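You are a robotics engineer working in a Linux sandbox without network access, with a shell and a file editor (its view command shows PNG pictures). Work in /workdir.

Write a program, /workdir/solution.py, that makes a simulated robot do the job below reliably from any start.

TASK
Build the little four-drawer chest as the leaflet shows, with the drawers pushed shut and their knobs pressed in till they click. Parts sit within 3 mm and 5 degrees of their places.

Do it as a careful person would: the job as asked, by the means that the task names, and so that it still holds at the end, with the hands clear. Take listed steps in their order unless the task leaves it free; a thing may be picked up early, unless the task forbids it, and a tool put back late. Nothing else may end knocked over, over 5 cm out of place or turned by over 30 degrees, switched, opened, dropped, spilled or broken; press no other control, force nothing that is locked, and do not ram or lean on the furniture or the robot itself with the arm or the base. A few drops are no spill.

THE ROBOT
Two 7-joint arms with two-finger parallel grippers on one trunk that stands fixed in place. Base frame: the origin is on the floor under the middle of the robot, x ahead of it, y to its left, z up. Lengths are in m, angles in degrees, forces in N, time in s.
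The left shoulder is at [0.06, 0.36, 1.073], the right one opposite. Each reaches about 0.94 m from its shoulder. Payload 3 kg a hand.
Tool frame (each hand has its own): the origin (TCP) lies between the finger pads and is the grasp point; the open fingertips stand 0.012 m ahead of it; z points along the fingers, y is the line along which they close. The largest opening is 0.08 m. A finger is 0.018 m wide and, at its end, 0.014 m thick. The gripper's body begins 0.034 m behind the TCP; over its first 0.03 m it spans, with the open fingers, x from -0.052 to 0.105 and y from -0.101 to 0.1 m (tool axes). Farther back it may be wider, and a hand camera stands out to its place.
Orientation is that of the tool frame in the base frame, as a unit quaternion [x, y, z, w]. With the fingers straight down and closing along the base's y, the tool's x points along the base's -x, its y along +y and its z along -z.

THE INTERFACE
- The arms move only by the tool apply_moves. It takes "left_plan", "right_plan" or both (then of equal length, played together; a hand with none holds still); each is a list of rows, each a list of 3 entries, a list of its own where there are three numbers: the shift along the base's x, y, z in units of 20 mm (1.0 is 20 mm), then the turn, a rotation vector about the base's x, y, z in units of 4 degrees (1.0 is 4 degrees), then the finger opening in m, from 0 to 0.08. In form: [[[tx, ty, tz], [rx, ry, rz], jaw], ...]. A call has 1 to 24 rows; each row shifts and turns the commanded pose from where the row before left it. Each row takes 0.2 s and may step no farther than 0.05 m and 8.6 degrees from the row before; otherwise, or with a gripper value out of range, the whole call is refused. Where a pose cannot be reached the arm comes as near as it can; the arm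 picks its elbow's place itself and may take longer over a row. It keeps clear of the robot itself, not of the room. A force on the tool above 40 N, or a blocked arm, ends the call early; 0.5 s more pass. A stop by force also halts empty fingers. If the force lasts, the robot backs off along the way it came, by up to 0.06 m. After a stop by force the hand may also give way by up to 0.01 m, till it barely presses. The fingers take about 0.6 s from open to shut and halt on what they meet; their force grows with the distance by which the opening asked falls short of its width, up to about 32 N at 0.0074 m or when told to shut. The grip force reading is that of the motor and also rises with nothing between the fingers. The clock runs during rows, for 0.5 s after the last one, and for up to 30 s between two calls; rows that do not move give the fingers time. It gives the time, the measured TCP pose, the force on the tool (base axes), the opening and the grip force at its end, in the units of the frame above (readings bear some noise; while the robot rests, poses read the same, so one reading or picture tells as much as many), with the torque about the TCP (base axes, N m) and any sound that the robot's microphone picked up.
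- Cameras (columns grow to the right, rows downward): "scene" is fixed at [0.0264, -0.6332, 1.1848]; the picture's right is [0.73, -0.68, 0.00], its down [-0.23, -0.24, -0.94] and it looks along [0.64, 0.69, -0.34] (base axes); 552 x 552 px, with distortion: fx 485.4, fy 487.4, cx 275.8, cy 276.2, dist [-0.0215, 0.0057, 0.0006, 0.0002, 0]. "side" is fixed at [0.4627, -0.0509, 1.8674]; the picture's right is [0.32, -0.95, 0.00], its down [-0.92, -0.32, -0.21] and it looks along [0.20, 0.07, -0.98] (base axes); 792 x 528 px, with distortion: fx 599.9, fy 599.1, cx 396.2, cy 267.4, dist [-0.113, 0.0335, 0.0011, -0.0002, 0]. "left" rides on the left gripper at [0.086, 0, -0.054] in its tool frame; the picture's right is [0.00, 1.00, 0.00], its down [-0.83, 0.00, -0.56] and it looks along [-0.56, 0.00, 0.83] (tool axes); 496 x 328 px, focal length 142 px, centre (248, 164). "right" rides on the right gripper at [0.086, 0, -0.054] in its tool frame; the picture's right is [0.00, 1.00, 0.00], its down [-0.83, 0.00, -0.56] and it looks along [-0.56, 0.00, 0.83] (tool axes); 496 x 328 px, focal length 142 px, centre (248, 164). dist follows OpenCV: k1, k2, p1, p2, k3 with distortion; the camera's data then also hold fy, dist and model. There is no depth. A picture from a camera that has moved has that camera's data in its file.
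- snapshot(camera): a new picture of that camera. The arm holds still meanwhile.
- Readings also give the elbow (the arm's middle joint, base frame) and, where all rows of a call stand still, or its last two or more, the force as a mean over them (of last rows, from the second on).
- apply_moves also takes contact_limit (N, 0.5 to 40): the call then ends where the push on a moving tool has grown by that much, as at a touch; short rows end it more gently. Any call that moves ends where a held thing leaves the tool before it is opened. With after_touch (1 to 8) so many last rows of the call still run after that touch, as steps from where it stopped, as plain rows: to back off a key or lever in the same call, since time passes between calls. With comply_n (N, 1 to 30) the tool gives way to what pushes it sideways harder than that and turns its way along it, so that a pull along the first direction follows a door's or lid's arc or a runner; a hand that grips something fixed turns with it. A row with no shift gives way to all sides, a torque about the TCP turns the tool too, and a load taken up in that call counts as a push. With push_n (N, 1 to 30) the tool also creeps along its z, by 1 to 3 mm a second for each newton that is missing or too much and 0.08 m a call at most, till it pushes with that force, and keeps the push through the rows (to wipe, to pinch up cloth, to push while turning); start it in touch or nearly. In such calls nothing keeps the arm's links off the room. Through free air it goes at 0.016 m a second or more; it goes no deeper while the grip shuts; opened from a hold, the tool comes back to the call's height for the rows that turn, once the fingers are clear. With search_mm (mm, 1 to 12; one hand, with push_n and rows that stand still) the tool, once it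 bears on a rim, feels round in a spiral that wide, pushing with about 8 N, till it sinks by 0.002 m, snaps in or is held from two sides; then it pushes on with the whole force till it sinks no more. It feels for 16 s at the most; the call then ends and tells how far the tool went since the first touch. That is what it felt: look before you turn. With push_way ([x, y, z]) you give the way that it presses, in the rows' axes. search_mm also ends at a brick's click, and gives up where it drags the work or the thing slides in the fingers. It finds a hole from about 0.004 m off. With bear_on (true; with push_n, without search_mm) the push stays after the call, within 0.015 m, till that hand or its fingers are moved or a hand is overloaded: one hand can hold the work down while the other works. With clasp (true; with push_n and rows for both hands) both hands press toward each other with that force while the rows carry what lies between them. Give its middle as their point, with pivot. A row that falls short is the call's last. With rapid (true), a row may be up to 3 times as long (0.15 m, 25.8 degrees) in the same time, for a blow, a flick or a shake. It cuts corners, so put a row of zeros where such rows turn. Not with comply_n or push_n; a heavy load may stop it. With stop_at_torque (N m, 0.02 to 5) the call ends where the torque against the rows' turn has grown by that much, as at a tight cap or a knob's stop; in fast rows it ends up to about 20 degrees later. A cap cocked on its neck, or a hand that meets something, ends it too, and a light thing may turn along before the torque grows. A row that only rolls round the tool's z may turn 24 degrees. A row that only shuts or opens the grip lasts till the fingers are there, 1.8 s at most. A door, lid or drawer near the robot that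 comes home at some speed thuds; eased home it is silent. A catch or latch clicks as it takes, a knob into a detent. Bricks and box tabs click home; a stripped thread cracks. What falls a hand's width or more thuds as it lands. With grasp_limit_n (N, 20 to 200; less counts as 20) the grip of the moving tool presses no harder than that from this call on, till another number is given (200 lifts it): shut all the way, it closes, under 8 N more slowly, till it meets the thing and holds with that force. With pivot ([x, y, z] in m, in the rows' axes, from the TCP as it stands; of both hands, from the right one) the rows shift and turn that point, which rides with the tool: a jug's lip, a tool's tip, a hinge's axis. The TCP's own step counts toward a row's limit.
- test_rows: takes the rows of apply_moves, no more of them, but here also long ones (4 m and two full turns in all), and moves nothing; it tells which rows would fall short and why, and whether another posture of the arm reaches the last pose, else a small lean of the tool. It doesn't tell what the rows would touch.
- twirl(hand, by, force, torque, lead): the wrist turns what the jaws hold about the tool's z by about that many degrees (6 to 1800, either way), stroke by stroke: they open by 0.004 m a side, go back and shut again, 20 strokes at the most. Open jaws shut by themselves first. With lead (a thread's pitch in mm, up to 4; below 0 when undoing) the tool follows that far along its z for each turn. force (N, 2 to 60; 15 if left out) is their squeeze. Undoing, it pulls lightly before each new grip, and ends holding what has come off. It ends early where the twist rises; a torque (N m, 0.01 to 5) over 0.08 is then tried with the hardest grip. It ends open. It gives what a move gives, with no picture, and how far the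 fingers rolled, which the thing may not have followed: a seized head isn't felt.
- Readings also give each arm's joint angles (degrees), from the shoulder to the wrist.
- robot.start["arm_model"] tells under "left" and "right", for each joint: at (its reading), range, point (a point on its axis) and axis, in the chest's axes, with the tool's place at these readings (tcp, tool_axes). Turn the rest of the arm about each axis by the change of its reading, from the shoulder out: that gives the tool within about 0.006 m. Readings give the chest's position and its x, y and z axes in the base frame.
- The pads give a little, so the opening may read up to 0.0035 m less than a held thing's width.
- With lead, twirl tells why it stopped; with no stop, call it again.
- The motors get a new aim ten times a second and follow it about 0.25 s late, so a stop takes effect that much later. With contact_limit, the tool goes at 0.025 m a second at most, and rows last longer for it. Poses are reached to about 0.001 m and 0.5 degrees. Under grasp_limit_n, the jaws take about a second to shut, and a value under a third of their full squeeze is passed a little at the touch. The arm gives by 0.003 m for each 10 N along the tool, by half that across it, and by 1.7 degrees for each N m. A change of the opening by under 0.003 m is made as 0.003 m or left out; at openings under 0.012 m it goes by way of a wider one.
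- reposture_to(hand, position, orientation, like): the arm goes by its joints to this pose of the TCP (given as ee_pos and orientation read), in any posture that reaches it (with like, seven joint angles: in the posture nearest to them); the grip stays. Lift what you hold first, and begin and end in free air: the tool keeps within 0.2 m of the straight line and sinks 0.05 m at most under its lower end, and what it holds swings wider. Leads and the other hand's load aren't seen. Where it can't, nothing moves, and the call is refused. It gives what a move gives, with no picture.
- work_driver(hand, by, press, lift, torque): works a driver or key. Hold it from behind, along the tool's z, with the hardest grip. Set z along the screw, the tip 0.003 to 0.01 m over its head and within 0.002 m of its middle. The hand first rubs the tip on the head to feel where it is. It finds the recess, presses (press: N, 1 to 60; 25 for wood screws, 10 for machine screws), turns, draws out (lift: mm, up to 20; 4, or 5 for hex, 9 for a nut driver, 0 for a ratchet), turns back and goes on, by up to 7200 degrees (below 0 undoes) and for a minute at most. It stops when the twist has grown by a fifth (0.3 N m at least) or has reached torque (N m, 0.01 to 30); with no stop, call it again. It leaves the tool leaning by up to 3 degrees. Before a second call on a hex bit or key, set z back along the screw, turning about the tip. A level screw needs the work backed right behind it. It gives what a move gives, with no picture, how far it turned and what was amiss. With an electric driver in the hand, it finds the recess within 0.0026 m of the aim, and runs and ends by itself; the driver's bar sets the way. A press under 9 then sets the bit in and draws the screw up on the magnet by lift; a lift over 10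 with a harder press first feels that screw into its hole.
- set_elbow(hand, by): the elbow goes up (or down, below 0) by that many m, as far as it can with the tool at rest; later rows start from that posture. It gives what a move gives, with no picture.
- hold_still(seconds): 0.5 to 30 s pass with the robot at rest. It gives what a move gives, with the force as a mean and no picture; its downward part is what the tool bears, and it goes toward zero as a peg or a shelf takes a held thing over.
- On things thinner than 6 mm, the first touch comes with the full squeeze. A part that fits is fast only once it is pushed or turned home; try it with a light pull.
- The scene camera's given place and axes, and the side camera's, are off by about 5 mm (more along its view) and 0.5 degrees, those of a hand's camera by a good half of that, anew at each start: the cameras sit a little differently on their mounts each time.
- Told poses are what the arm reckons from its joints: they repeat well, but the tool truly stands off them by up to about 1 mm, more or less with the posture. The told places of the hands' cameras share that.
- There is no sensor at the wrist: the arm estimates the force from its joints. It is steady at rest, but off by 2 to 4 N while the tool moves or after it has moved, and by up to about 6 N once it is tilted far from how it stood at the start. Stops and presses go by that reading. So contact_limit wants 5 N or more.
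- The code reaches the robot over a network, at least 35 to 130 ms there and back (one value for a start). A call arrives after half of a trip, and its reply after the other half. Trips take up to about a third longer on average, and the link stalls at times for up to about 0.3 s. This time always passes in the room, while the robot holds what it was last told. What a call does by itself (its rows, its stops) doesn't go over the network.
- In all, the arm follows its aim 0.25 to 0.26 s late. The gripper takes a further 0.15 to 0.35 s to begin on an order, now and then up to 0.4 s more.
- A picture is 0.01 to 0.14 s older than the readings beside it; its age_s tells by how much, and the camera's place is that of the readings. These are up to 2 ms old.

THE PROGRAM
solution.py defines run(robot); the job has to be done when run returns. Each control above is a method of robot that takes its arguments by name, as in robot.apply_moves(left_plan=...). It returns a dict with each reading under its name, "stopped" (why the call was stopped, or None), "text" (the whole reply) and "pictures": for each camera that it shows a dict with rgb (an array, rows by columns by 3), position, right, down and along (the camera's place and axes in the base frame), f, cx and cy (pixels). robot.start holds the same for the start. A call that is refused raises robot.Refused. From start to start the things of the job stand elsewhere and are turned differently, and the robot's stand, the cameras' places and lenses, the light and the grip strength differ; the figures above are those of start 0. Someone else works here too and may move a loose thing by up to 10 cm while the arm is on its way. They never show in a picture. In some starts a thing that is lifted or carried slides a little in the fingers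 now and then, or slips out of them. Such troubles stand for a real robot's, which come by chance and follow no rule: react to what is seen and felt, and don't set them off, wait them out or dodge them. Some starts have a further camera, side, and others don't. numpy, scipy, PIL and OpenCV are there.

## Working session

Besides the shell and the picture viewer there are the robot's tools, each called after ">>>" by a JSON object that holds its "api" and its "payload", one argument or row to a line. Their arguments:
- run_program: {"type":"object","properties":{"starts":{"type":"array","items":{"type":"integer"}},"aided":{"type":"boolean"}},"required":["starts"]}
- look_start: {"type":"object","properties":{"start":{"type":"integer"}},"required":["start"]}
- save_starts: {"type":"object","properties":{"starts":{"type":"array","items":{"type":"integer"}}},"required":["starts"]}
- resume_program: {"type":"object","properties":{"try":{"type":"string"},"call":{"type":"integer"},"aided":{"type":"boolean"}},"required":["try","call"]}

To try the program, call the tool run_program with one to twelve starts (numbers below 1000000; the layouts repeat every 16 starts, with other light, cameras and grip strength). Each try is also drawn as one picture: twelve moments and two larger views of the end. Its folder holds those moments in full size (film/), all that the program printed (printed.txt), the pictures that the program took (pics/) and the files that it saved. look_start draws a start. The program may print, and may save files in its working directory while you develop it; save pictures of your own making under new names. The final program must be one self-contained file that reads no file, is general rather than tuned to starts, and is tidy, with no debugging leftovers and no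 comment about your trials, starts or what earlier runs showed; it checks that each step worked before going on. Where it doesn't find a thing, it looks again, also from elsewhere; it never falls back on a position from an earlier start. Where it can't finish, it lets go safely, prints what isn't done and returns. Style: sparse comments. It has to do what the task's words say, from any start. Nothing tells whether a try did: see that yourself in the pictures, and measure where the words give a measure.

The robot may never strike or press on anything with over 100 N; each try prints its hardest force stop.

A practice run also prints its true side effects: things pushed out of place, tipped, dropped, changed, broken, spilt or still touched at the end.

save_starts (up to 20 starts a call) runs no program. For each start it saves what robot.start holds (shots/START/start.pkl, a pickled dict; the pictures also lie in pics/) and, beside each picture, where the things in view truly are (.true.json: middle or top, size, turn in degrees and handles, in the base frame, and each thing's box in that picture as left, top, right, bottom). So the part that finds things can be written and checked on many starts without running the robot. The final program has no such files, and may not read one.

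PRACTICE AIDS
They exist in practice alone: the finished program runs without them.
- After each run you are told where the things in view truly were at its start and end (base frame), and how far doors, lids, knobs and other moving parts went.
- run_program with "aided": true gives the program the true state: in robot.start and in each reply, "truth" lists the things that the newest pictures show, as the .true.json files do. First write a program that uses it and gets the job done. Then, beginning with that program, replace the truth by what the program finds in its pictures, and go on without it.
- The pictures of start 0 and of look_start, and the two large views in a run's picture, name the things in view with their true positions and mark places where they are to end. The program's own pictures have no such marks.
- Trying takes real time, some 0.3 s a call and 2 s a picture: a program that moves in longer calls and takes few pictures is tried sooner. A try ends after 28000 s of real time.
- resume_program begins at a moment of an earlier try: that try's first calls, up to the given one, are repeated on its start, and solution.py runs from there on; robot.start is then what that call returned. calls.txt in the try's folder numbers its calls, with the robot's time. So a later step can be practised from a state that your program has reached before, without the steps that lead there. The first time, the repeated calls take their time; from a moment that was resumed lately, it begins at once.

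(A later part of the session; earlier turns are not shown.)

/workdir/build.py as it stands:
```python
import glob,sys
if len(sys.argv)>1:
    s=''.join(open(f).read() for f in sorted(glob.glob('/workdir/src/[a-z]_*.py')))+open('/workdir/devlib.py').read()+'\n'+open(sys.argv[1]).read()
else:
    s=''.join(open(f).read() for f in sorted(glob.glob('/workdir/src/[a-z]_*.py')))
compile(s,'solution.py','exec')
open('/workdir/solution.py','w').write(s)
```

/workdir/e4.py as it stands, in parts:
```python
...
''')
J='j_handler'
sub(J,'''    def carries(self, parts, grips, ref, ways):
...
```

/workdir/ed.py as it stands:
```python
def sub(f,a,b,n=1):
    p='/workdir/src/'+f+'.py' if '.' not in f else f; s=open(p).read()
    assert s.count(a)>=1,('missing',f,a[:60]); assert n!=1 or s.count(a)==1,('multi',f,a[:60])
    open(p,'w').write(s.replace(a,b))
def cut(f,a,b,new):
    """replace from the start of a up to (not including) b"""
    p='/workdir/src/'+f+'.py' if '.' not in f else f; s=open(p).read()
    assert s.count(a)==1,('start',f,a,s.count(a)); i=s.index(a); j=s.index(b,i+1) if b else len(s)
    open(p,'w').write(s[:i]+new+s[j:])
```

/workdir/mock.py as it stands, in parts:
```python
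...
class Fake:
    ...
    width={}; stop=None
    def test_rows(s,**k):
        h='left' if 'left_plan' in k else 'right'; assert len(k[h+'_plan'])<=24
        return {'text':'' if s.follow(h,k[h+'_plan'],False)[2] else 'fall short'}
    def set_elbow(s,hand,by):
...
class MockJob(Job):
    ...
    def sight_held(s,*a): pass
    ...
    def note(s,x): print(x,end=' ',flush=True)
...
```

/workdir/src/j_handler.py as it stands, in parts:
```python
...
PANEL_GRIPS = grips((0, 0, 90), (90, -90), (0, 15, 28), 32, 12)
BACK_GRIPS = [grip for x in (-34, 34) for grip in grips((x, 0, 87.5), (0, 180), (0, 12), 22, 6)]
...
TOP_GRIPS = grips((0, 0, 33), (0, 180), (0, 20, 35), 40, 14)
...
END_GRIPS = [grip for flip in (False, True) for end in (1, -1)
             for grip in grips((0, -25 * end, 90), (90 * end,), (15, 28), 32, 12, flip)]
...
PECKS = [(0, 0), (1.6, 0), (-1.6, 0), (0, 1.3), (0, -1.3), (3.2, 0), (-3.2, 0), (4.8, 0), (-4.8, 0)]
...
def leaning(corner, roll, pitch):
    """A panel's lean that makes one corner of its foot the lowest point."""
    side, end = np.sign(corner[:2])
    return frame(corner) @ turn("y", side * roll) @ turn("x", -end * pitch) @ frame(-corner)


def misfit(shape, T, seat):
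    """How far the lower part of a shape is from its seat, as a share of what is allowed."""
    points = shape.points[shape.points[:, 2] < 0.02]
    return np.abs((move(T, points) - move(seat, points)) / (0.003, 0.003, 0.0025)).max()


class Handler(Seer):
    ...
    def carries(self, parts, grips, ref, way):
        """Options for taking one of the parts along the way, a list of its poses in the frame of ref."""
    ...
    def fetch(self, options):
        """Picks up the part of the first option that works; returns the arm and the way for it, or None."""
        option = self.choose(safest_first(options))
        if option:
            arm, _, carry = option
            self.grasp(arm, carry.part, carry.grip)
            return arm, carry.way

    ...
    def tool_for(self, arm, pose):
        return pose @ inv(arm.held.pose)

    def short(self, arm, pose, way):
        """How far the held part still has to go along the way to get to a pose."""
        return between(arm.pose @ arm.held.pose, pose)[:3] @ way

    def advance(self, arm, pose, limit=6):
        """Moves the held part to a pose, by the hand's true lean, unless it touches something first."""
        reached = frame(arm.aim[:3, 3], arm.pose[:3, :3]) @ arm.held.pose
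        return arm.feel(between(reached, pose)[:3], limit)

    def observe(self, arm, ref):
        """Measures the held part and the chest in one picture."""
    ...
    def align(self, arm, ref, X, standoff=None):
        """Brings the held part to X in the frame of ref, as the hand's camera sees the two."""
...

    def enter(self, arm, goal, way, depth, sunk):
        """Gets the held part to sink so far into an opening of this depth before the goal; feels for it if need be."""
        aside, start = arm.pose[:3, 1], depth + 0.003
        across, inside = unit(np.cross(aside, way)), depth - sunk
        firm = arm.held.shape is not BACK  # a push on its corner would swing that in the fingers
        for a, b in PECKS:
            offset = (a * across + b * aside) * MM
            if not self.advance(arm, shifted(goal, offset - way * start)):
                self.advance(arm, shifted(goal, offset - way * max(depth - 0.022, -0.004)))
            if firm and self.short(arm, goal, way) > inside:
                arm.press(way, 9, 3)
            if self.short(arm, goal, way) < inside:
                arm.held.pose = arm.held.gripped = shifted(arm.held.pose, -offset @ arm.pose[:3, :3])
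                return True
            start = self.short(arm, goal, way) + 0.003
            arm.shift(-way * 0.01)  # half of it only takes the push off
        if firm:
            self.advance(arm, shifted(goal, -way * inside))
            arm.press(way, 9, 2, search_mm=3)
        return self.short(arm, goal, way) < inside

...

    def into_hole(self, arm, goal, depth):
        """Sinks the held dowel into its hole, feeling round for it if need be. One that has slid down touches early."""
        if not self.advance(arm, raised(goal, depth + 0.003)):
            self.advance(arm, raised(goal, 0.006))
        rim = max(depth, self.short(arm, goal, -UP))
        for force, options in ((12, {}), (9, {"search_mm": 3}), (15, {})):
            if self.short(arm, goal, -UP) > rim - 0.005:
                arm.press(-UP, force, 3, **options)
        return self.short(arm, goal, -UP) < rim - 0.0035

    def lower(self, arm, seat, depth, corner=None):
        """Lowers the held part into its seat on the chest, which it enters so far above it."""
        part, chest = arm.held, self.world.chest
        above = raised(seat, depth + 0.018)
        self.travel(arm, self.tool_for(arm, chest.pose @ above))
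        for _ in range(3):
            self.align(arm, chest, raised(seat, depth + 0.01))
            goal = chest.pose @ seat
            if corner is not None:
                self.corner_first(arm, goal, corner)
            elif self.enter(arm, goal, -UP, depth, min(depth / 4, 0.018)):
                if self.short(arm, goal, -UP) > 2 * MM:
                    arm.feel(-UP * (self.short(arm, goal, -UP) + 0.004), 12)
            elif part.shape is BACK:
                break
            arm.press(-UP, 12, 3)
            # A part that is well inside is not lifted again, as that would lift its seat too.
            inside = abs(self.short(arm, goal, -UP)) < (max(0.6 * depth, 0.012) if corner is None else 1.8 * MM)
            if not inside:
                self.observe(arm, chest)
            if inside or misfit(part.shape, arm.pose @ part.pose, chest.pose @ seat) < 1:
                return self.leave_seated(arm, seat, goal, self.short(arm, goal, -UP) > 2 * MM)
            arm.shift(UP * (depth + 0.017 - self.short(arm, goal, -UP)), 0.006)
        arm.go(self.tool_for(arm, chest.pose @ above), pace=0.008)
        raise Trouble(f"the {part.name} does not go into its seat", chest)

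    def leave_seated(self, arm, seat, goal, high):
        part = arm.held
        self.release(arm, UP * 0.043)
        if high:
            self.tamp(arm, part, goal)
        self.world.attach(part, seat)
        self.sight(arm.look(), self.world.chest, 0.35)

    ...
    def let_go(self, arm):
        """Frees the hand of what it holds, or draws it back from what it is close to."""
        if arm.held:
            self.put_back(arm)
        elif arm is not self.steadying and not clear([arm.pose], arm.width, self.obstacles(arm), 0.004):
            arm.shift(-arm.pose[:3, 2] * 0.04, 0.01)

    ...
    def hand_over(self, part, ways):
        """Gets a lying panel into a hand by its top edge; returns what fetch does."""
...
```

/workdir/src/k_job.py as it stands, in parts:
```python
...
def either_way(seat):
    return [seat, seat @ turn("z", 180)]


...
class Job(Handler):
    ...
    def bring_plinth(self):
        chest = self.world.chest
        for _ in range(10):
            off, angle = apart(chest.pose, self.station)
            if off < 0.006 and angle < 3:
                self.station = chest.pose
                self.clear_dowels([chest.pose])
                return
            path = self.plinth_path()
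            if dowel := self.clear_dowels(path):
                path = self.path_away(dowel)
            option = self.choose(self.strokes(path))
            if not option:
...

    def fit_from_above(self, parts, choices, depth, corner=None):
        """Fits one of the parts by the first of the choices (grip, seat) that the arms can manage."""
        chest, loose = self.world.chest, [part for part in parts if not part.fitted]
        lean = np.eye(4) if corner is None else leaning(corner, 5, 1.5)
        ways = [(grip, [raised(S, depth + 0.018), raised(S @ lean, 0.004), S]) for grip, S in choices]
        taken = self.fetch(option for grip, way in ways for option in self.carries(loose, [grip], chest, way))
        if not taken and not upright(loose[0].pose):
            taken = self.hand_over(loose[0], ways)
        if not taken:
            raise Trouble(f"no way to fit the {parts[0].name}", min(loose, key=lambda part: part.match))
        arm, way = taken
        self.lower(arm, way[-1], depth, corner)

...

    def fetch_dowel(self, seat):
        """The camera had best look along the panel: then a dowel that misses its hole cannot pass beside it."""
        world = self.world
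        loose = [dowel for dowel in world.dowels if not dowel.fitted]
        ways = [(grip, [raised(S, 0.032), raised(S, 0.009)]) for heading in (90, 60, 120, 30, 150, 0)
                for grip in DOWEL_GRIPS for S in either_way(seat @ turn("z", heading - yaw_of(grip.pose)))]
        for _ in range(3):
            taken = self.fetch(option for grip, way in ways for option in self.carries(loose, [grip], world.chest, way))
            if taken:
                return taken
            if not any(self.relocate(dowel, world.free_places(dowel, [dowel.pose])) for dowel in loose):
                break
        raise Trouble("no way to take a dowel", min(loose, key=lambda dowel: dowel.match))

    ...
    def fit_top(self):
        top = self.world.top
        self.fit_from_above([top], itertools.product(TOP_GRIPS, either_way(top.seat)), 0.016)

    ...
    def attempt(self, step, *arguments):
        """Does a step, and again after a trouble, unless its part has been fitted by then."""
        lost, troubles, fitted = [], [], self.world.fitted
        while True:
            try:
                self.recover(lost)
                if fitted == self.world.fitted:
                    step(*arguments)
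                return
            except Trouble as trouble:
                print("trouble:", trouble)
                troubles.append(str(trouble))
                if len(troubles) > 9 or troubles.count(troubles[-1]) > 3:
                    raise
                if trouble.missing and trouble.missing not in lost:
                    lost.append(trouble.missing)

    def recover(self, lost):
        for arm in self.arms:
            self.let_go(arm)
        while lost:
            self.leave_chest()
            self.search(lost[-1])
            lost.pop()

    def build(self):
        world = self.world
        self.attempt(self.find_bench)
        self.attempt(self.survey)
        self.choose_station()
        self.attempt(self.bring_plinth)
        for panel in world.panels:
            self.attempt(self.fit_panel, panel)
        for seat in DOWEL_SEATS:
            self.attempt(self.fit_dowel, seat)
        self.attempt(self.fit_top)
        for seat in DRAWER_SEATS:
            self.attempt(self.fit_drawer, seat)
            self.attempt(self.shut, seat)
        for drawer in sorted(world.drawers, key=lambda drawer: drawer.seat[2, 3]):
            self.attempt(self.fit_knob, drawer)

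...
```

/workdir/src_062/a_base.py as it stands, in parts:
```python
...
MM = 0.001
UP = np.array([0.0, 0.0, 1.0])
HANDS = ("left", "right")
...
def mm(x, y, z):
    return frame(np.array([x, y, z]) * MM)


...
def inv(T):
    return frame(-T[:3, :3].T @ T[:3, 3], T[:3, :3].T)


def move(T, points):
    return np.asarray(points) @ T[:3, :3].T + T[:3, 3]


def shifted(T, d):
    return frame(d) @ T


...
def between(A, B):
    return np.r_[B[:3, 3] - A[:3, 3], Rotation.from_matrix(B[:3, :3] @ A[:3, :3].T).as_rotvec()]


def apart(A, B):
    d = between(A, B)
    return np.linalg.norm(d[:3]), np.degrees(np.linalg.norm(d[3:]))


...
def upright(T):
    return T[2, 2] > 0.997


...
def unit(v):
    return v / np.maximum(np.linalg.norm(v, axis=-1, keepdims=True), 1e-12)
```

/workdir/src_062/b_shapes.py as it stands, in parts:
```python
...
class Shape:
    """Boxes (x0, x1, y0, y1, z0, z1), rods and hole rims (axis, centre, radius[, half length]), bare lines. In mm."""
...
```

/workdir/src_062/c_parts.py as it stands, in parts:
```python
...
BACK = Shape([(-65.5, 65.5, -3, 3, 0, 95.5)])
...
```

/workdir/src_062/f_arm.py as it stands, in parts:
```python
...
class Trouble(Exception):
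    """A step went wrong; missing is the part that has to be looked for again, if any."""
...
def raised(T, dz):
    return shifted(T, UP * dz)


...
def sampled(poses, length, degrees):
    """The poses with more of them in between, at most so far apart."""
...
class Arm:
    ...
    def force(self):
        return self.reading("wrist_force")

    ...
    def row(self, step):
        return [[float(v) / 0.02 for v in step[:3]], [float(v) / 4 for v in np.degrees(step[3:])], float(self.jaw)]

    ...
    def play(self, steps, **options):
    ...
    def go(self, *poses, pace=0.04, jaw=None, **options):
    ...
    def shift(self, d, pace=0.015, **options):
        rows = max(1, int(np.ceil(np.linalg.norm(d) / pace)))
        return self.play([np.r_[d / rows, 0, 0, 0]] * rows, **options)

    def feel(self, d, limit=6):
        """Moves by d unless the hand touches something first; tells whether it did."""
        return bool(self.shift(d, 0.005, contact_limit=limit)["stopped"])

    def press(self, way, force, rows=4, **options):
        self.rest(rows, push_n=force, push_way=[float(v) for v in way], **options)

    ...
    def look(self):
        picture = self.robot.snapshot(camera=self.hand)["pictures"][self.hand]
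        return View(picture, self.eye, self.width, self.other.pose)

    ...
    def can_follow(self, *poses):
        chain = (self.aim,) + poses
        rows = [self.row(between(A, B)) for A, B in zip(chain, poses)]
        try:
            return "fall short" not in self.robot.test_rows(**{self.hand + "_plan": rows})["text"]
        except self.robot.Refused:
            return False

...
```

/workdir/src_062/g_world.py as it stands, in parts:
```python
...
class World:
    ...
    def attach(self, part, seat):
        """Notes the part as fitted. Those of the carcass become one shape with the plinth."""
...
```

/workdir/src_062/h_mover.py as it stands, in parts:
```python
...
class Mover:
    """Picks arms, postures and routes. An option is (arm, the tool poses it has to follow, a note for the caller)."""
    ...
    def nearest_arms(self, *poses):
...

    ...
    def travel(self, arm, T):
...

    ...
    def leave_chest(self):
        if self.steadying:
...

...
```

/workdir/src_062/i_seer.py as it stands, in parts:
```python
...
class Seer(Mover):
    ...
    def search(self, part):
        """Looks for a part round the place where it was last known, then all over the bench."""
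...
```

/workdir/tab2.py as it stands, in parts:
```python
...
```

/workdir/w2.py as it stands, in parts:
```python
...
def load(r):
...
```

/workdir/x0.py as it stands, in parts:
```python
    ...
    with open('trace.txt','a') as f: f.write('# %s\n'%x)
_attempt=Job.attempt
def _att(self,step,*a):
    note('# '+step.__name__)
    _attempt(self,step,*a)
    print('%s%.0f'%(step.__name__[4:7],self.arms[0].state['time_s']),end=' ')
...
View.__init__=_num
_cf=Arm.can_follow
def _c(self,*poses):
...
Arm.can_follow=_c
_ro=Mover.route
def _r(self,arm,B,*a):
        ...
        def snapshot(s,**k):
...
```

```bash
cd /workdir; python3 - <<'E'
from ed import *
cut('j_handler','    def enter(self','    def into_hole','''    def enter(self, arm, goal, way, depth, sunk, firm=True):
        """Gets the held part to sink so far into an opening of this depth before the goal; feels for it if need be."""
        aside, start = arm.pose[:3, 1], depth + 0.003
        across, inside = unit(np.cross(aside, way)), depth - sunk
        for a, b in PECKS:
            offset = (a * across + b * aside) * MM
            if not self.advance(arm, shifted(goal, offset - way * start)):
                self.advance(arm, shifted(goal, offset - way * max(depth - 0.022, -0.004)))
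            if firm and self.short(arm, goal, way) > inside:
                arm.press(way, 9, 3)
            if self.short(arm, goal, way) < inside:
                arm.held.pose = arm.held.gripped = shifted(arm.held.pose, -offset @ arm.pose[:3, :3])
                return True
            start = self.short(arm, goal, way) + 0.003
            arm.shift(-way * 0.01)  # half of it only takes the push off
        if firm:
            self.advance(arm, shifted(goal, -way * inside))
            arm.press(way, 9, 2, search_mm=3)
        return self.short(arm, goal, way) < inside

    def seen_in(self, arm, seat):
        self.observe(arm, self.world.chest)
        return misfit(arm.held.shape, arm.pose @ arm.held.pose, self.world.chest.pose @ seat) < 1

    def into_slot(self, arm, seat, corner):
        """Dips a corner of the leaning panel into its slot, slides it to the slot's end and side, and rights it."""
        goal, (side, end) = self.world.chest.pose @ seat, np.sign(corner[:2])
        stages = [(-2, -2.5, 5, 1.5), (-2, 1, 5, 1.5), (-2, 2, 5, 0), (1.5, 2, 5, 0), (2.5, 2, 0, 0)]
        poses = [goal @ mm(side * x, end * y, 7) @ leaning(corner, roll, pitch) for x, y, roll, pitch in stages]
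        arm.go(self.tool_for(arm, raised(poses[0], 0.008)), pace=0.008)
        self.advance(arm, raised(poses[0], -0.005), 5)
        tools = sampled([self.tool_for(arm, T) for T in poses], 0.002, 1)
        arm.play([between(A, B) for A, B in zip(tools, tools[1:])], push_n=6, push_way=[0, 0, -1])
        arm.press(-UP, 12, 3)
        return abs(self.short(arm, goal, -UP)) < 1.8 * MM or self.seen_in(arm, seat)

    def into_grooves(self, arm, seat):
        """Slides the back down without force. With a corner beside its groove it swings in the fingers."""
        back, goal = arm.held, self.world.chest.pose @ seat
        if self.enter(arm, goal, -UP, 0.096, 0.014, firm=False):
            self.sight_held(arm.look(), back)
            if back.match > 0.4 and apart(arm.pose @ back.pose, goal)[1] < 4:
                arm.feel(-UP * (self.short(arm, goal, -UP) + 0.004), 9)
        if self.short(arm, goal, -UP) < 0.014:
            arm.press(-UP, 12, 3)
            return True

    def onto_dowels(self, arm, seat):
        """A top that is on its dowels is not lifted again, as that would lift the sides too."""
        goal = self.world.chest.pose @ seat
        entered = self.enter(arm, goal, -UP, 0.016, 0.004)
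        if entered and self.short(arm, goal, -UP) > 2 * MM:
            arm.feel(-UP * (self.short(arm, goal, -UP) + 0.004), 12)
        arm.press(-UP, 12, 3)
        return self.short(arm, goal, -UP) < 0.012 or self.seen_in(arm, seat)

''')
cut('j_handler','    def lower(self','    def leave_seated','''    def lower(self, arm, seat, depth, insert, tries):
        """Brings the held part over its seat on the chest, which it enters so far above it, and has it inserted."""
        part, chest = arm.held, self.world.chest
        above = raised(seat, depth + 0.018)
        self.travel(arm, self.tool_for(arm, chest.pose @ above))
        for _ in range(tries):
            self.align(arm, chest, raised(seat, depth + 0.01))
            goal = chest.pose @ seat
            if insert(arm, seat):
                return self.leave_seated(arm, seat, goal, self.short(arm, goal, -UP) > 2 * MM)
            arm.shift(UP * (depth + 0.017 - self.short(arm, goal, -UP)), 0.006)
        raise Trouble(f"the {part.name} does not go into its seat", chest)

''')
cut('k_job','    def fit_from_above','    def fetch_dowel','''    def fit_from_above(self, part, choices, depth, insert, tries=3, lean=np.eye(4)):
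        """Fits the part by the first of the choices (grip, seat) that the arms can manage."""
        ways = [(grip, [raised(S, depth + 0.018), raised(S @ lean, 0.004), S]) for grip, S in choices]
        taken = self.fetch(option for grip, way in ways for option in self.carries([part], [grip], self.world.chest, way))
        if not taken and not upright(part.pose):
            taken = self.hand_over(part, ways)
        if not taken:
            raise Trouble(f"no way to fit the {part.name}", part)
        arm, way = taken
        self.lower(arm, way[-1], depth, insert, tries)

    def fit_panel(self, panel):
        seat = self.world.chest.pose @ panel.seat
        side = np.sign(move(inv(seat), self.nearest_arms(panel.pose, seat)[0].chain.shoulder)[0])
        corner = np.array([side * 6 * MM, panel.shape.low[1], 0])
        self.fit_from_above(panel, itertools.product(PANEL_GRIPS + END_GRIPS, [panel.seat]), 0.008,
                            functools.partial(self.into_slot, corner=corner), lean=leaning(corner, 5, 1.5))

    def fit_back(self, back):
        self.fit_from_above(back, itertools.product(BACK_GRIPS, either_way(back.seat)), 0.096, self.into_grooves, 1)

''')
sub('k_job','''        self.fit_from_above([top], itertools.product(TOP_GRIPS, either_way(top.seat)), 0.016)''','''        self.fit_from_above(top, itertools.product(TOP_GRIPS, either_way(top.seat)), 0.016, self.onto_dowels)''')
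sub('k_job','''            self.attempt(self.fit_panel, panel)''','''            self.attempt(self.fit_back if panel.shape is BACK else self.fit_panel, panel)''')
sub('x0.py','''    note('# '+step.__name__)
''','''    _K[0]+=1
    if _K[0]<=_SKIP[0]: return
    note('# '+step.__name__)
    W=self.world
    if self.station is not None:
        e=dict(k=_K[0],name=step.__name__,t=self.arms[0].state['time_s'],bench=W.bench.pose,leaflet=(W.leaflet.shape.boxes,W.leaflet.pose),rack=W.rack.pose,board=W.board.pose,
           parts=[(p.pose,p.hand,p.fitted,p.seat) for p in W.parts],more=[(p.origin,p.colours,p.match,p.count) for p in W.parts],station=self.station,steadying=self.steadying and self.steadying.hand,eyes=[a.eye.pose for a in self.arms],jaws=[a.jaw for a in self.arms],aims=[a.aim for a in self.arms])
        with open('checks.pkl','ab') as f: pickle.dump(e,f)
''')
sub('x0.py','_attempt=Job.attempt\n','_attempt=Job.attempt; _K=[0]; _SKIP=[0]\n')
E
cat > xr.py <<'E'
"""xr.py RUN K [hooks.py] [last]: builds a solution that resumes at step K of RUN; prints the call number"""
import sys,glob,pickle,os,numpy as np
d=sorted(glob.glob('/workdir/runs/%s*'%sys.argv[1]))[0]; E=[]
with open(d+'/checks.pkl','rb') as f:
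    while 1:
        try: E.append(pickle.load(f))
        except EOFError: break
calls=[(int(l.split()[0]),float(l.split()[1])) for l in open(d+'/calls.txt') if l.split() and l.split()[0].isdigit() and 'test_rows' not in l and 'snapshot' not in l]
call=lambda e:max(n for n,t in calls if t<=e['t']+0.06)
if len(sys.argv)<3: print(' '.join('%d:%s@%d'%(e['k'],e['name'],call(e)) for e in E)); sys.exit()
e=next(e for e in E if e['k']==int(sys.argv[2])); last=int(sys.argv[4]) if len(sys.argv)>4 else 99
s=open('x0.py').read()+'''
_E=pickle.loads(%r); _SKIP[0]=_E['k']-1
_J2=Job.__init__
class _Done(Exception): pass
def _j2(self,r):
    r.start.setdefault('pictures',{})
    for h in HANDS:
        if h not in r.start['pictures']: r.start['pictures'][h]=r.snapshot(camera=h)['pictures'][h]
    _J2(self,r); W=self.world; e=_E
    W.rack.pose,W.board.pose,W.bench.pose=e['rack'],e['board'],e['bench']; W.leaflet.shape=Shape(e['leaflet'][0].reshape(-1,6)/MM,step=12); W.leaflet.pose=e['leaflet'][1]
    for p,(pose,hand,fitted,seat),more in zip(W.parts,e['parts'],e['more']):
        if fitted: W.attach(p,seat)
        p.pose,p.hand=pose,hand; p.origin,p.colours,p.match,p.count=more
    self.station=e['station']
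    for a,jaw,X in zip(self.arms,e['jaws'],e['eyes']):
        a.jaw=jaw; a.eye.pose=X
        if e['steadying']==a.hand: self.steadying=a
Job.__init__=_j2
Job.choose_station=lambda self:None
_att0=Job.attempt
def _att2(self,step,*a):
    if _K[0]<%d: _att0(self,step,*a)
Job.attempt=_att2
'''%(pickle.dumps(e),last)
if len(sys.argv)>3 and sys.argv[3]!='-': s+=open(sys.argv[3]).read()
open('/tmp/exp.py','w').write(s); os.system('python3 build.py /tmp/exp.py'); print(d.split('/')[-1],'call',call(e),e['name'])
E
awk 'length>120{print FILENAME": "FNR}' src/*.py; export OMP_NUM_THREADS=1; timeout 500 python3 mock.py 0 2>&1 | tail -3; python3 build.py x0.py
```

```text
src/k_job.py: 172
down L:back trouble: the back panel does not go into its seat
down L:back trouble: the back panel does not go into its seat
TROUBLE the back panel does not go into its seat | sim 302 real 7
```

```bash
cd /workdir; grep -n "sight_held" mock.py msweep.py; python3 - <<'E'
from ed import *
sub('k_job','''        ways = [(grip, [raised(S, depth + 0.018), raised(S @ lean, 0.004), S]) for grip, S in choices]
        taken = self.fetch(option for grip, way in ways for option in self.carries([part], [grip], self.world.chest, way))
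''','''        chest = self.world.chest
        ways = [(grip, [raised(S, depth + 0.018), raised(S @ lean, 0.004), S]) for grip, S in choices]
        taken = self.fetch(option for grip, way in ways for option in self.carries([part], [grip], chest, way))
''')
E
grep -n "fit_from_above\|fit_panel\|\.lower" mock.py msweep.py x*.py
```

```text
mock.py:72:    def sight_held(s,*a): pass
msweep.py:25:        elif n=={'plinth':'fit_panel','top':'fit_drawer','dowel':'fit_top','drawer':'fit_knob','knob':''}[kind]: raise Done()
x2.py:71:_lower=Handler.lower
x2.py:89:Handler.lower=_drop
x2.py:93:    for panel in self.world.panels: self.fit_panel(panel)
x3.py:78:_lower=Handler.lower; _done=[]
x3.py:86:Handler.lower=_drop
x3.py:89:    for panel in self.world.panels[:3]: self.attempt(self.fit_panel,panel)
```

```bash
cd /workdir; sed -i 's/    def sight_held(s,\*a): pass/    def sight_held(s,v,p): p.match=1/' mock.py; export OMP_NUM_THREADS=1; timeout 500 python3 mock.py 0 2>&1 | tail -1; sed -n '70,92p' x3.py; python3 build.py x0.py
```

```text
== 0 station(135 21 0) 0.2s stroke(39) L:left L:righ L:midd L:back L:dowe L:dowe L:top hold(0 42 t0) R:draw R:draw R:draw R:draw down hold(-0 42 t0) R:draw R:knob R:knob R:knob R:knob down hold(-0 42 t0) R:knob | sim 665 real 15
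    class Spy:
        def __getattr__(s,k): return getattr(robot,k)
        def snapshot(s,**k):
            r=robot.snapshot(**k); _TRUTH[0]=r.get('truth'); return r
    try: _run(Spy())
    except Exception: print(traceback.format_exc()[-900:])

# a deliberate drop of the middle panel, leaning, to practise the recovery
_lower=Handler.lower; _done=[]
def _drop(self,arm,seat,depth,corner=None):
    part=arm.held; W=self.world; k=W.panels.index(part)
    if k!=2 or _done: return _lower(self,arm,seat,depth,corner)
    _done.append(1)
    P=raised(part.origin,0.03); arm.go(self.tool_for(arm,P)); P=P@mm(32,0,0)@turn('y',-22); arm.go(self.tool_for(arm,P))
    arm.held=None; part.pose,part.hand=arm.pose@part.pose,None; arm.grip(0.08); arm.shift(UP*0.05)
    raise Trouble('the middle panel slipped',part)
Handler.lower=_drop
def _b(self):
    self.attempt(self.find_bench); self.attempt(self.survey); self.choose_station(); self.attempt(self.bring_plinth)
    for panel in self.world.panels[:3]: self.attempt(self.fit_panel,panel)
Job.build=_b
```

>>> {"api": "run_program", "payload": {
  "starts": [90,91,92],
  "aided": true
}}

```text
start 90: the program ran to its end; ended at 870 s after 669 calls; force stops 0; side effects: none; picture: runs/067_start90/film.png
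truly, at the start (base frame, m): chest plinth middle [0.716, 0.089, 0.751], turned -8.0 degrees; left side panel middle [0.638, 0.462, 0.801], turned -90.0 degrees; right side panel middle [0.638, 0.338, 0.801], turned -90.0 degrees; middle panel middle [0.635, 0.4, 0.801], turned -90.0 degrees; back panel middle [0.65, 0.26, 0.797], turned 0.0 degrees; dowel middle [0.628, 0.207, 0.755], turned 138.0 degrees; dowel middle [0.733, 0.267, 0.764], turned 92.0 degrees; chest top middle [0.823, 0.345, 0.768], turned -179.0 degrees; small drawer middle [0.782, -0.071, 0.771], turned -90.0 degrees; small drawer middle [0.782, -0.144, 0.771], turned -90.0 degrees; small drawer middle [0.782, -0.217, 0.771], turned -90.0 degrees; small drawer middle [0.782, -0.29, 0.771], turned -90.0 degrees; drawer knob middle [0.656, -0.07, 0.758], turned -90.0 degrees; drawer knob middle [0.656, -0.143, 0.758], turned -90.0 degrees; drawer knob middle [0.656, -0.216, 0.758], turned -90.0 degrees; drawer knob middle [0.656, -0.289, 0.758], turned -90.0 degrees
truly, at the end (base frame, m): chest plinth middle [0.681, 0.119, 0.751], turned -91.0 degrees; left side panel middle [0.685, 0.183, 0.806], turned -91.0 degrees; right side panel middle [0.684, 0.054, 0.806], turned -91.0 degrees; middle panel middle [0.678, 0.119, 0.806], turned -91.0 degrees; back panel middle [0.729, 0.119, 0.81], turned -90.0 degrees; dowel middle [0.682, 0.186, 0.859], turned 146.0 degrees; chest top middle [0.68, 0.119, 0.877], turned -91.0 degrees; small drawer middle [0.679, 0.086, 0.835], turned -91.0 degrees; small drawer middle [0.679, 0.153, 0.784], turned -91.0 degrees; small drawer middle [0.679, 0.086, 0.784], turned -90.0 degrees; small drawer middle [0.678, 0.153, 0.835], turned -90.0 degrees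; drawer knob middle [0.627, 0.153, 0.784], turned -91.0 degrees; drawer knob middle [0.626, 0.087, 0.784], turned -90.0 degrees; drawer knob middle [0.626, 0.086, 0.835], turned -91.0 degrees; drawer knob middle [0.626, 0.153, 0.835], turned -90.0 degrees
_be14 ey66 g_p164 pan198 pan239 pan271 bac309 dow352 dow420 top447 trouble: the drawer has slid to the fingertips
dra534 541 dra577 585 dra622 629 dra724 732 kno761 kno787 kno815 kno851

start 91: the program ran to its end; ended at 902 s after 654 calls; force stops 0; side effects: none; picture: runs/067_start91/film.png
truly, at the start (base frame, m): chest plinth middle [0.853, 0.009, 0.751], turned 9.0 degrees; left side panel middle [0.673, 0.409, 0.801], turned -88.0 degrees; right side panel middle [0.678, 0.285, 0.801], turned -88.0 degrees; middle panel middle [0.673, 0.347, 0.801], turned -88.0 degrees; back panel middle [0.693, 0.207, 0.797], turned 2.0 degrees; dowel middle [0.721, 0.098, 0.755], turned 50.0 degrees; chest top middle [0.851, 0.328, 0.768], turned 109.0 degrees; small drawer middle [0.832, -0.121, 0.771], turned -90.0 degrees; small drawer middle [0.832, -0.194, 0.771], turned -90.0 degrees; small drawer middle [0.832, -0.267, 0.771], turned -90.0 degrees; small drawer middle [0.832, -0.34, 0.771], turned -90.0 degrees; drawer knob middle [0.706, -0.12, 0.758], turned -90.0 degrees; drawer knob middle [0.706, -0.193, 0.758], turned -90.0 degrees; drawer knob middle [0.706, -0.266, 0.758], turned -90.0 degrees; drawer knob middle [0.706, -0.339, 0.758], turned -90.0 degrees; panel rack middle [0.759, 0.315, 0.758], turned -88.0 degrees
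truly, at the end (base frame, m): chest plinth middle [0.735, 0.063, 0.751], turned -89.0 degrees; left side panel middle [0.737, 0.127, 0.806], turned -90.0 degrees; right side panel middle [0.738, -0.001, 0.806], turned -89.0 degrees; middle panel middle [0.732, 0.063, 0.806], turned -89.0 degrees; back panel middle [0.782, 0.064, 0.81], turned -90.0 degrees; dowel middle [0.734, 0.131, 0.859], turned -123.0 degrees; dowel middle [0.736, -0.004, 0.859], turned -26.0 degrees; chest top middle [0.734, 0.063, 0.877], turned -89.0 degrees; small drawer middle [0.732, 0.029, 0.835], turned -89.0 degrees; small drawer middle [0.732, 0.097, 0.784], turned -89.0 degrees; small drawer middle [0.733, 0.029, 0.784], turned -89.0 degrees; small drawer middle [0.732, 0.097, 0.835], turned -90.0 degrees; drawer knob middle [0.68, 0.096, 0.784], turned -89.0 degrees; drawer knob middle [0.68, 0.029, 0.784], turned -89.0 degrees; drawer knob middle [0.68, 0.029, 0.835], turned -89.0 degrees; drawer knob middle [0.68, 0.097, 0.835], turned -90.0 degrees
_be17 ey71 g_p183 pan216 pan270 pan303 bac340 dow393 dow468 top499 dra558 566 dra602 609 dra646 655 dra750 758 kno787 kno813 kno844 kno882

start 92: the program ran to its end; ended at 614 s after 489 calls; force stops 0; side effects: none; picture: runs/067_start92/film.png
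truly, at the start (base frame, m): chest plinth middle [0.754, -0.084, 0.751], turned -177.0 degrees; left side panel middle [0.638, 0.312, 0.801], turned -90.0 degrees; right side panel middle [0.638, 0.188, 0.801], turned -90.0 degrees; middle panel middle [0.635, 0.25, 0.801], turned -90.0 degrees; back panel middle [0.65, 0.11, 0.797], turned 0.0 degrees; dowel middle [0.838, 0.051, 0.755], turned -35.0 degrees; chest top middle [0.83, 0.247, 0.768], turned 11.0 degrees; small drawer middle [0.782, -0.221, 0.771], turned -90.0 degrees; small drawer middle [0.782, -0.294, 0.771], turned -90.0 degrees; small drawer middle [0.782, -0.367, 0.771], turned -90.0 degrees; small drawer middle [0.782, -0.44, 0.771], turned -90.0 degrees; drawer knob middle [0.656, -0.22, 0.758], turned -90.0 degrees; drawer knob middle [0.656, -0.293, 0.758], turned -90.0 degrees; drawer knob middle [0.656, -0.366, 0.758], turned -90.0 degrees; drawer knob middle [0.656, -0.439, 0.758], turned -90.0 degrees; panel rack middle [0.72, 0.215, 0.758], turned -90.0 degrees
truly, at the end (base frame, m): chest plinth middle [0.679, -0.037, 0.751], turned -92.0 degrees; left side panel middle [0.684, 0.027, 0.806], turned -92.0 degrees; right side panel middle [0.68, -0.101, 0.806], turned -92.0 degrees; middle panel middle [0.675, -0.036, 0.806], turned -92.0 degrees; back panel middle [0.726, -0.038, 0.81], turned -92.0 degrees; dowel middle [0.681, 0.03, 0.859], turned 144.0 degrees; dowel middle [0.677, -0.104, 0.859], turned -100.0 degrees; chest top middle [0.679, -0.036, 0.877], turned 88.0 degrees; small drawer middle [0.782, -0.22, 0.771], turned -90.0 degrees; small drawer middle [0.678, -0.003, 0.784], turned -92.0 degrees; small drawer middle [0.782, -0.366, 0.771], turned -90.0 degrees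; small drawer middle [0.782, -0.439, 0.771], turned -90.0 degrees; drawer knob middle [0.656, -0.22, 0.758], turned -90.0 degrees; drawer knob middle [0.656, -0.293, 0.758], turned -90.0 degrees; drawer knob middle [0.656, -0.366, 0.758], turned -90.0 degrees; drawer knob middle [0.656, -0.439, 0.758], turned -90.0 degrees
_be16 ey68 g_p170 pan203 trouble: the right side panel slipped out of the fingers
pan262 pan310 bac351 dow404 dow484 top514 dra563 572 trouble: the right hand did not get to its place
trouble: the right hand did not get to its place
trouble: the right hand did not get to its place
trouble: the right hand did not get to its place
Not finished: the right hand did not get to its place - not fitted: drawer, drawer, drawer, knob, knob, knob, knob
```

```bash
cd /workdir; grep -c leant runs/067*/trace.txt; python3 tv.py 067_start92 564 614 q | cut -c1-190 | awk '!s[$0]++' | head -50
```

```text
runs/067_start90/trace.txt:0
runs/067_start91/trace.txt:0
runs/067_start92/trace.txt:0
564.8 r n1 [557.6 1.1 801.2] r[179.9 -46.6 -1.6] e[32 -30 127] q[1 42 40 120 -118 49 -48]
565.9 r set_e n0 {hand: right, by: 0.25} [557.8 1.2 801.6] r[-179.9 -46.7 -1.7] e[29 -27 128] q[12 37 27 119 -114 42 -45]
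567.4 r n3 [560 2.3 787] r[179.8 -46.7 -1.9] e[30 -26 127] q[13 39 27 118 -115 43 -44]
570.7 r n12 {cl: 7} [615.5 -0.3 786.7] r[179.8 -46.7 -1.9] e[32 -27 125] q[12 44 25 109 -114 39 -50]
572.1 r n4 [565.7 0.9 786.6] r[179.8 -46.8 -1.9] e[30 -26 127] q[14 40 26 117 -115 42 -44]
#S v78 plinth m0.57 [679.1 -36.4 738.1] r[-92] T[-1.1 -0.6 1.9] 
# # fit_drawer 
# test r n3 right hand would fall short: row 1, 2, 3 (row 1: the arm would meet the other arm; short by 0.006 m and 0.0 de 
# test r n3 right hand would fall short: row 1, 2, 3 (row 1: the arm would meet the other arm; short by 0.008 m and 0.0 de 
577.2 r n23 [573.2 -20.6 894] r[180 -47 -2] e[24 -29 133] q[9 23 27 124 -104 35 -54]
# test r n4 right hand would fall short: row 2, 3 (row 2: the arm would meet the other arm; short by 0.174 m and 1.0 degre 
# test r n3 right hand would fall short: row 1, 2 (row 1: the arm would meet the other arm; short by 0.012 m and 0.0 degre 
# test r n3 right hand would fall short: row 2 (row 2: the arm would meet the other arm; short by 0.364 m and 2.0 degrees; 
579.9 r n18 [573.2 -20.4 894] r[180 -47 -2] e[24 -29 133] q[9 23 27 124 -104 35 -54]
# TROUBLE the right hand did not get to its place 
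582.7 r n17 [573.2 -20.4 894] r[180 -47 -2] e[24 -29 133] q[9 23 27 124 -104 35 -54]
584.4 r n17 [573.2 -20.4 894] r[180 -47 -2] e[24 -29 133] q[9 23 27 124 -104 35 -54]
587.2 r n17 [573.2 -20.4 894] r[180 -47 -2] e[24 -29 133] q[9 23 27 124 -104 35 -54]
588.9 r n17 [573.2 -20.4 894] r[180 -47 -2] e[24 -29 133] q[9 23 27 124 -104 35 -54]
591.8 r n17 [573.2 -20.4 894] r[180 -47 -2] e[24 -29 133] q[9 23 27 124 -104 35 -54]
593.4 r n17 [573.2 -20.4 894] r[180 -47 -2] e[24 -29 133] q[9 23 27 124 -104 35 -54]
595.0 l n5 [719.8 -36.3 907.5] r[179.9 -0.3 -1.7] e[34 25 119] q[14 55 29 63 -26 67 -140]
600.7 l n24 [561.7 168.5 1088.9] r[179.8 0.4 92.3] e[12 33 139] q[-2 -3 23 119 2 63 -68]
604.1 l n14 [411.2 360.8 1089.6] r[-179.8 0.2 -180] e[-6 29 137] q[-19 -38 17 150 11 67 -10]
604.8 l n1 [409.7 360 1089.2] r[179.8 0 180] e[-6 29 137] q[-19 -38 17 150 11 67 -10]
610.4 r n24 [465.8 -243.5 1088.6] r[-159.8 -10.9 -125.4] e[-1 -33 139] q[0 -26 22 143 -15 59 -28]
613.0 r n10 [411 -358.6 1088] r[179.7 0.3 -179.8] e[-6 -33 137] q[-9 -37 8 151 6 66 -5]
613.7 r n1 [410.4 -360 1089.2] r[179.9 -0.2 -179.8] e[-6 -33 137] q[-9 -37 8 150 6 67 -5]
```

```bash
cd /workdir; grep -E "^(577.2|579.9|582.7) " runs/067_start92/trace.txt | cut -c1-420; grep -A1 -E "^577.2" runs/067_start92/trace.txt | cut -c1-200; python3 tv.py 067_start92 514 545 q | cut -c1-150 | head -16; ls runs/067_start92/film
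```

```text
577.2 r apply n23  [573.2 -20.6 894. ] r[180. -47.  -2.] F[-3.3 -1.1  0. ] w0.0588 right hand out of reach, approached as far as the arm can: row 8 (row 8: the arm would meet the other arm; short by 0.034 m and 0.0 degrees) @e[24, -29, 133] q[9, 23, 27, 124, -104, 35, -54]
579.9 r apply n18  [573.2 -20.4 894. ] r[180. -47.  -2.] F[-3.3 -1.1  0. ] w0.0588 right hand out of reach, approached as far as the arm can: row 2 (row 2: the arm would meet the other arm; short by 0.014 m and 0.0 degrees) @e[24, -29, 133] q[9, 23, 27, 124, -104, 35, -54]
582.7 r apply n17  [573.2 -20.4 894. ] r[180. -47.  -2.] F[-3.4 -1.1  0. ] w0.0588 right hand out of reach, approached as far as the arm can: row 1 (row 1: the arm would meet the other arm; short by 0.014 m and 0.0 degrees) @e[24, -29, 133] q[9, 23, 27, 124, -104, 35, -54]
577.2 r apply n23  [573.2 -20.6 894. ] r[180. -47.  -2.] F[-3.3 -1.1  0. ] w0.0588 right hand out of reach, approached as far as the arm can: row 8 (row 8: the arm would meet the other arm; short by 0
# test r n4 right hand would fall short: row 2, 3 (row 2: the arm would meet the other arm; short by 0.174 m and 1.0 degre
514.4 l n5 [677.1 -33.8 926.8] r[179.8 0.3 88.4] e[31 24 125] q[20 42 17 79 -13 60 -53]
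#S v72 plinth m0.67 [677.5 -34.9 739.2] r[-91.7] T[-0.5 -1.1 0.8] 
# # fit_drawer 
519.1 l n16 [720.3 -36.9 933.3] r[-179.9 -0.1 -1.3] e[34 25 120] q[14 54 29 61 -25 70 -140]
#S v73 plinth m0.78 [676.8 -35 739.3] r[-91.6] T[0.2 -1 0.7] 
521.7 l n6 [720.3 -36.3 891] r[-179.9 -0.1 -1.3] e[35 25 119] q[14 57 29 63 -26 66 -140]
523.1 l n3 {cl: 6} [720.2 -36.8 884.2] r[-179.9 -0.1 -1.3] e[35 25 118] q[14 57 28 63 -26 66 -140]
524.5 l n4 {p: 26, bear_on: True} [721.2 -37.5 884.2] r[179.9 -0.5 -1.3] e[35 25 118] q[14 58 28 63 -26 65 -140]
530.2 r n24 [678.9 -294.6 1090.4] r[-175.7 -46.6 -9.1] e[15 -36 139] q[-18 1 18 130 -54 4 -120]
533.3 r n12 [689.4 -291.8 834.7] r[-179.6 -47.2 -0.3] e[30 -41 129] q[-21 35 24 113 -147 16 -42]
534.1 r n1 [690.1 -293.1 833.4] r[-179.6 -47 -0.3] e[30 -41 129] q[-21 36 24 113 -148 16 -42]
#S v74 drawer m0.87 [782 -292.5 747.7] r[-89.8] T[-0 -1.5 1.6] 
535.8 r n5 [712.1 -292.9 813] r[-179.6 -47 -0.3] e[32 -42 126] q[-20 41 24 108 -146 17 -45]
#S v75 drawer m0.89 [782.2 -292.4 747.3] r[-90.2] T[-0.2 -1.6 1.9] 
538.2 r n8 {cl: 6} [738.6 -291.9 788.4] r[-179.6 -47 -0.3] e[34 -42 123] q[-19 47 23 101 -146 16 -47]
539.9 r n1 [738.5 -291.9 788] r[-179.8 -46.8 -0.1] e[34 -42 123] q[-18 47 22 100 -145 16 -48]
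00_0s.png
01_31s.png
02_61s.png
03_108s.png
04_136s.png
05_175s.png
06_226s.png
07_285s.png
08_351s.png
09_410s.png
10_519s.png
11_614s.png
```

```bash
cd /workdir; python3 - <<'E'
from ed import *
sub('f_arm','''        chain = (self.aim,) + poses
        rows = [self.row(between(A, B)) for A, B in zip(chain, poses)]
        try:
''','''        chain = (self.aim,) + poses
        length = sum(apart(A, B)[0] for A, B in zip(chain, poses))
        chain = sampled(chain, max(length / (23 - len(poses)), 0.012), 180) + [chain[-1]]
        rows = [self.row(between(A, B)) for A, B in zip(chain, chain[1:])]
        try:
''')
sub('k_job','''                self.recover(lost)
''','''                self.recover(lost, len(troubles) > 1)
''')
sub('k_job','''    def recover(self, lost):
        for arm in self.arms:
            self.let_go(arm)
        while lost:
            self.leave_chest()
            self.search(lost[-1])
''','''    def recover(self, lost, afresh):
        for arm in self.arms:
            self.let_go(arm)
        if lost or afresh:
            self.leave_chest()
        while lost:
            self.search(lost[-1])
''')
cut('x0.py','_cf=Arm.can_follow','_ro=Mover.route','''_cf=Arm.can_follow; _TEXT=['']
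def _c(self,*poses):
    ok=_cf(self,*poses)
    if not ok: note('test %s n%d %s'%(self.hand[0],len(poses),re.sub(r'row [\\d, ]+ ','',_TEXT[0].split('short:')[-1])[:80].replace('\\n',' ')))
    return ok
Arm.can_follow=_c
''')
sub('x0.py','''        def snapshot(s,**k):''','''        def test_rows(s,**k):
            _TEXT[0]='refused'; r=robot.test_rows(**k); _TEXT[0]=r['text']; return r
        def snapshot(s,**k):''')
E
python3 xr.py 067_start92; python3 xr.py 067_start92 13 - 14
```

```text
3:bring_plinth@73 4:fit_panel@129 5:fit_panel@154 6:fit_panel@199 7:fit_back@235 8:fit_dowel@268 9:fit_dowel@307 10:fit_top@351 11:fit_drawer@376 12:shut@411 13:fit_drawer@419
067_start92 call 419 fit_drawer
```

>>> {"api": "resume_program", "payload": {
  "try": "067_start92",
  "call": 419,
  "aided": true
}}

```text
start 92: the program ran to its end; ended at 623 s after 45 calls; force stops 0; side effects: cc top is still touched; picture: runs/068_start92/film.png
truly, at the start (base frame, m): chest plinth middle [0.754, -0.084, 0.751], turned -177.0 degrees; left side panel middle [0.638, 0.312, 0.801], turned -90.0 degrees; right side panel middle [0.638, 0.188, 0.801], turned -90.0 degrees; middle panel middle [0.635, 0.25, 0.801], turned -90.0 degrees; back panel middle [0.65, 0.11, 0.797], turned 0.0 degrees; dowel middle [0.838, 0.051, 0.755], turned -35.0 degrees; chest top middle [0.83, 0.247, 0.768], turned 11.0 degrees; small drawer middle [0.782, -0.221, 0.771], turned -90.0 degrees; small drawer middle [0.782, -0.294, 0.771], turned -90.0 degrees; small drawer middle [0.782, -0.367, 0.771], turned -90.0 degrees; small drawer middle [0.782, -0.44, 0.771], turned -90.0 degrees; drawer knob middle [0.656, -0.22, 0.758], turned -90.0 degrees; drawer knob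 middle [0.656, -0.293, 0.758], turned -90.0 degrees; drawer knob middle [0.656, -0.366, 0.758], turned -90.0 degrees; drawer knob middle [0.656, -0.439, 0.758], turned -90.0 degrees; panel rack middle [0.72, 0.215, 0.758], turned -90.0 degrees
truly, at the end (base frame, m): chest plinth middle [0.679, -0.037, 0.751], turned -92.0 degrees; left side panel middle [0.684, 0.027, 0.806], turned -92.0 degrees; right side panel middle [0.68, -0.101, 0.806], turned -92.0 degrees; middle panel middle [0.675, -0.036, 0.806], turned -92.0 degrees; back panel middle [0.726, -0.039, 0.81], turned -92.0 degrees; dowel middle [0.682, 0.03, 0.859], turned 144.0 degrees; dowel middle [0.677, -0.104, 0.859], turned -101.0 degrees; chest top middle [0.68, -0.037, 0.877], turned 88.0 degrees; small drawer middle [0.782, -0.22, 0.771], turned -90.0 degrees; small drawer middle [0.678, -0.003, 0.784], turned -92.0 degrees; small drawer middle [0.676, -0.071, 0.784], turned -92.0 degrees; small drawer middle [0.781, -0.439, 0.771], turned -90.0 degrees; drawer knob middle [0.656, -0.22, 0.758], turned -90.0 degrees; drawer knob middle [0.656, -0.293, 0.758], turned -90.0 degrees; drawer knob middle [0.656, -0.366, 0.758], turned -90.0 degrees; drawer knob middle [0.656, -0.439, 0.758], turned -90.0 degrees
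dra614 623 Traceback (most recent call last):
  File "solution.py", line 2467, in run
    try: _run(Spy())
         ~~~~^^^^^^^
  File "solution.py", line 2349, in run
    job.build()
    ~~~~~~~~~^^
  File "solution.py", line 2333, in build
    for drawer in sorted(world.drawers, key=lambda drawer: drawer.seat[2, 3]):
                  ~~~~~~^^^^^^^^^^^^^^^^^^^^^^^^^^^^^^^^^^^^^^^^^^^^^^^^^^^^^
  File "solution.py", line 2333, in <lambda>
    for drawer in sorted(world.drawers, key=lambda drawer: drawer.seat[2, 3]):
                                                           ~~~~~~~~~~~^^^^^^
TypeError: 'NoneType' object is not subscriptable
```

```bash
cd /workdir; python3 - <<'E'
from ed import *
sub('xr.py','''    if _K[0]<%d: _att0(self,step,*a)
''','''    if _K[0]>=%d: raise SystemError('done')
    _att0(self,step,*a)
''')
sub('x0.py','''    except Exception: print''','''    except SystemError: pass
    except Exception: print''')
E
cat > h1.py <<'E'
_ig=Handler.into_grooves; _DX=[6,-6]
def _ig2(self,arm,seat):
    if _DX:
        dx=_DX.pop(0); b=arm.held; b.pose=b.gripped=shifted(b.pose,(dx*MM,0,0))
    return _ig(self,arm,seat)
Handler.into_grooves=_ig2
E
python3 xr.py 067_start92 7 h1.py 7
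```

```text
067_start92 call 235 fit_back
```

>>> {"api": "resume_program", "payload": {
  "try": "067_start92",
  "call": 235,
  "aided": true
}}

```text
start 92: the program ran to its end; ended at 567 s after 208 calls; force stops 0; side effects: none; picture: runs/069_start92/film.png
truly, at the start (base frame, m): chest plinth middle [0.754, -0.084, 0.751], turned -177.0 degrees; left side panel middle [0.638, 0.312, 0.801], turned -90.0 degrees; right side panel middle [0.638, 0.188, 0.801], turned -90.0 degrees; middle panel middle [0.635, 0.25, 0.801], turned -90.0 degrees; back panel middle [0.65, 0.11, 0.797], turned 0.0 degrees; dowel middle [0.838, 0.051, 0.755], turned -35.0 degrees; chest top middle [0.83, 0.247, 0.768], turned 11.0 degrees; small drawer middle [0.782, -0.221, 0.771], turned -90.0 degrees; small drawer middle [0.782, -0.294, 0.771], turned -90.0 degrees; small drawer middle [0.782, -0.367, 0.771], turned -90.0 degrees; small drawer middle [0.782, -0.44, 0.771], turned -90.0 degrees; drawer knob middle [0.656, -0.22, 0.758], turned -90.0 degrees; drawer knob middle [0.656, -0.293, 0.758], turned -90.0 degrees; drawer knob middle [0.656, -0.366, 0.758], turned -90.0 degrees; drawer knob middle [0.656, -0.439, 0.758], turned -90.0 degrees; panel rack middle [0.72, 0.215, 0.758], turned -90.0 degrees
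truly, at the end (base frame, m): chest plinth middle [0.677, -0.038, 0.751], turned -93.0 degrees; left side panel middle [0.684, 0.026, 0.806], turned -93.0 degrees; right side panel middle [0.677, -0.102, 0.806], turned -94.0 degrees; middle panel middle [0.674, -0.037, 0.806], turned -93.0 degrees; back panel middle [0.724, -0.041, 0.81], turned -94.0 degrees; dowel middle [0.592, -0.21, 0.755], turned -35.0 degrees; dowel middle [0.644, 0.136, 0.764], turned -6.0 degrees; chest top middle [0.83, 0.248, 0.768], turned 11.0 degrees; small drawer middle [0.782, -0.221, 0.771], turned -90.0 degrees; small drawer middle [0.782, -0.294, 0.771], turned -90.0 degrees; small drawer middle [0.782, -0.367, 0.771], turned -90.0 degrees; small drawer middle [0.782, -0.44, 0.771], turned -90.0 degrees; drawer knob middle [0.656, -0.22, 0.758], turned -90.0 degrees; drawer knob middle [0.656, -0.293, 0.758], turned -90.0 degrees; drawer knob middle [0.656, -0.366, 0.758], turned -90.0 degrees; drawer knob middle [0.656, -0.439, 0.758], turned -90.0 degrees
trouble: the back panel does not go into its seat
trouble: the back panel is not where it was
trouble: the back panel does not go into its seat
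bac567
```

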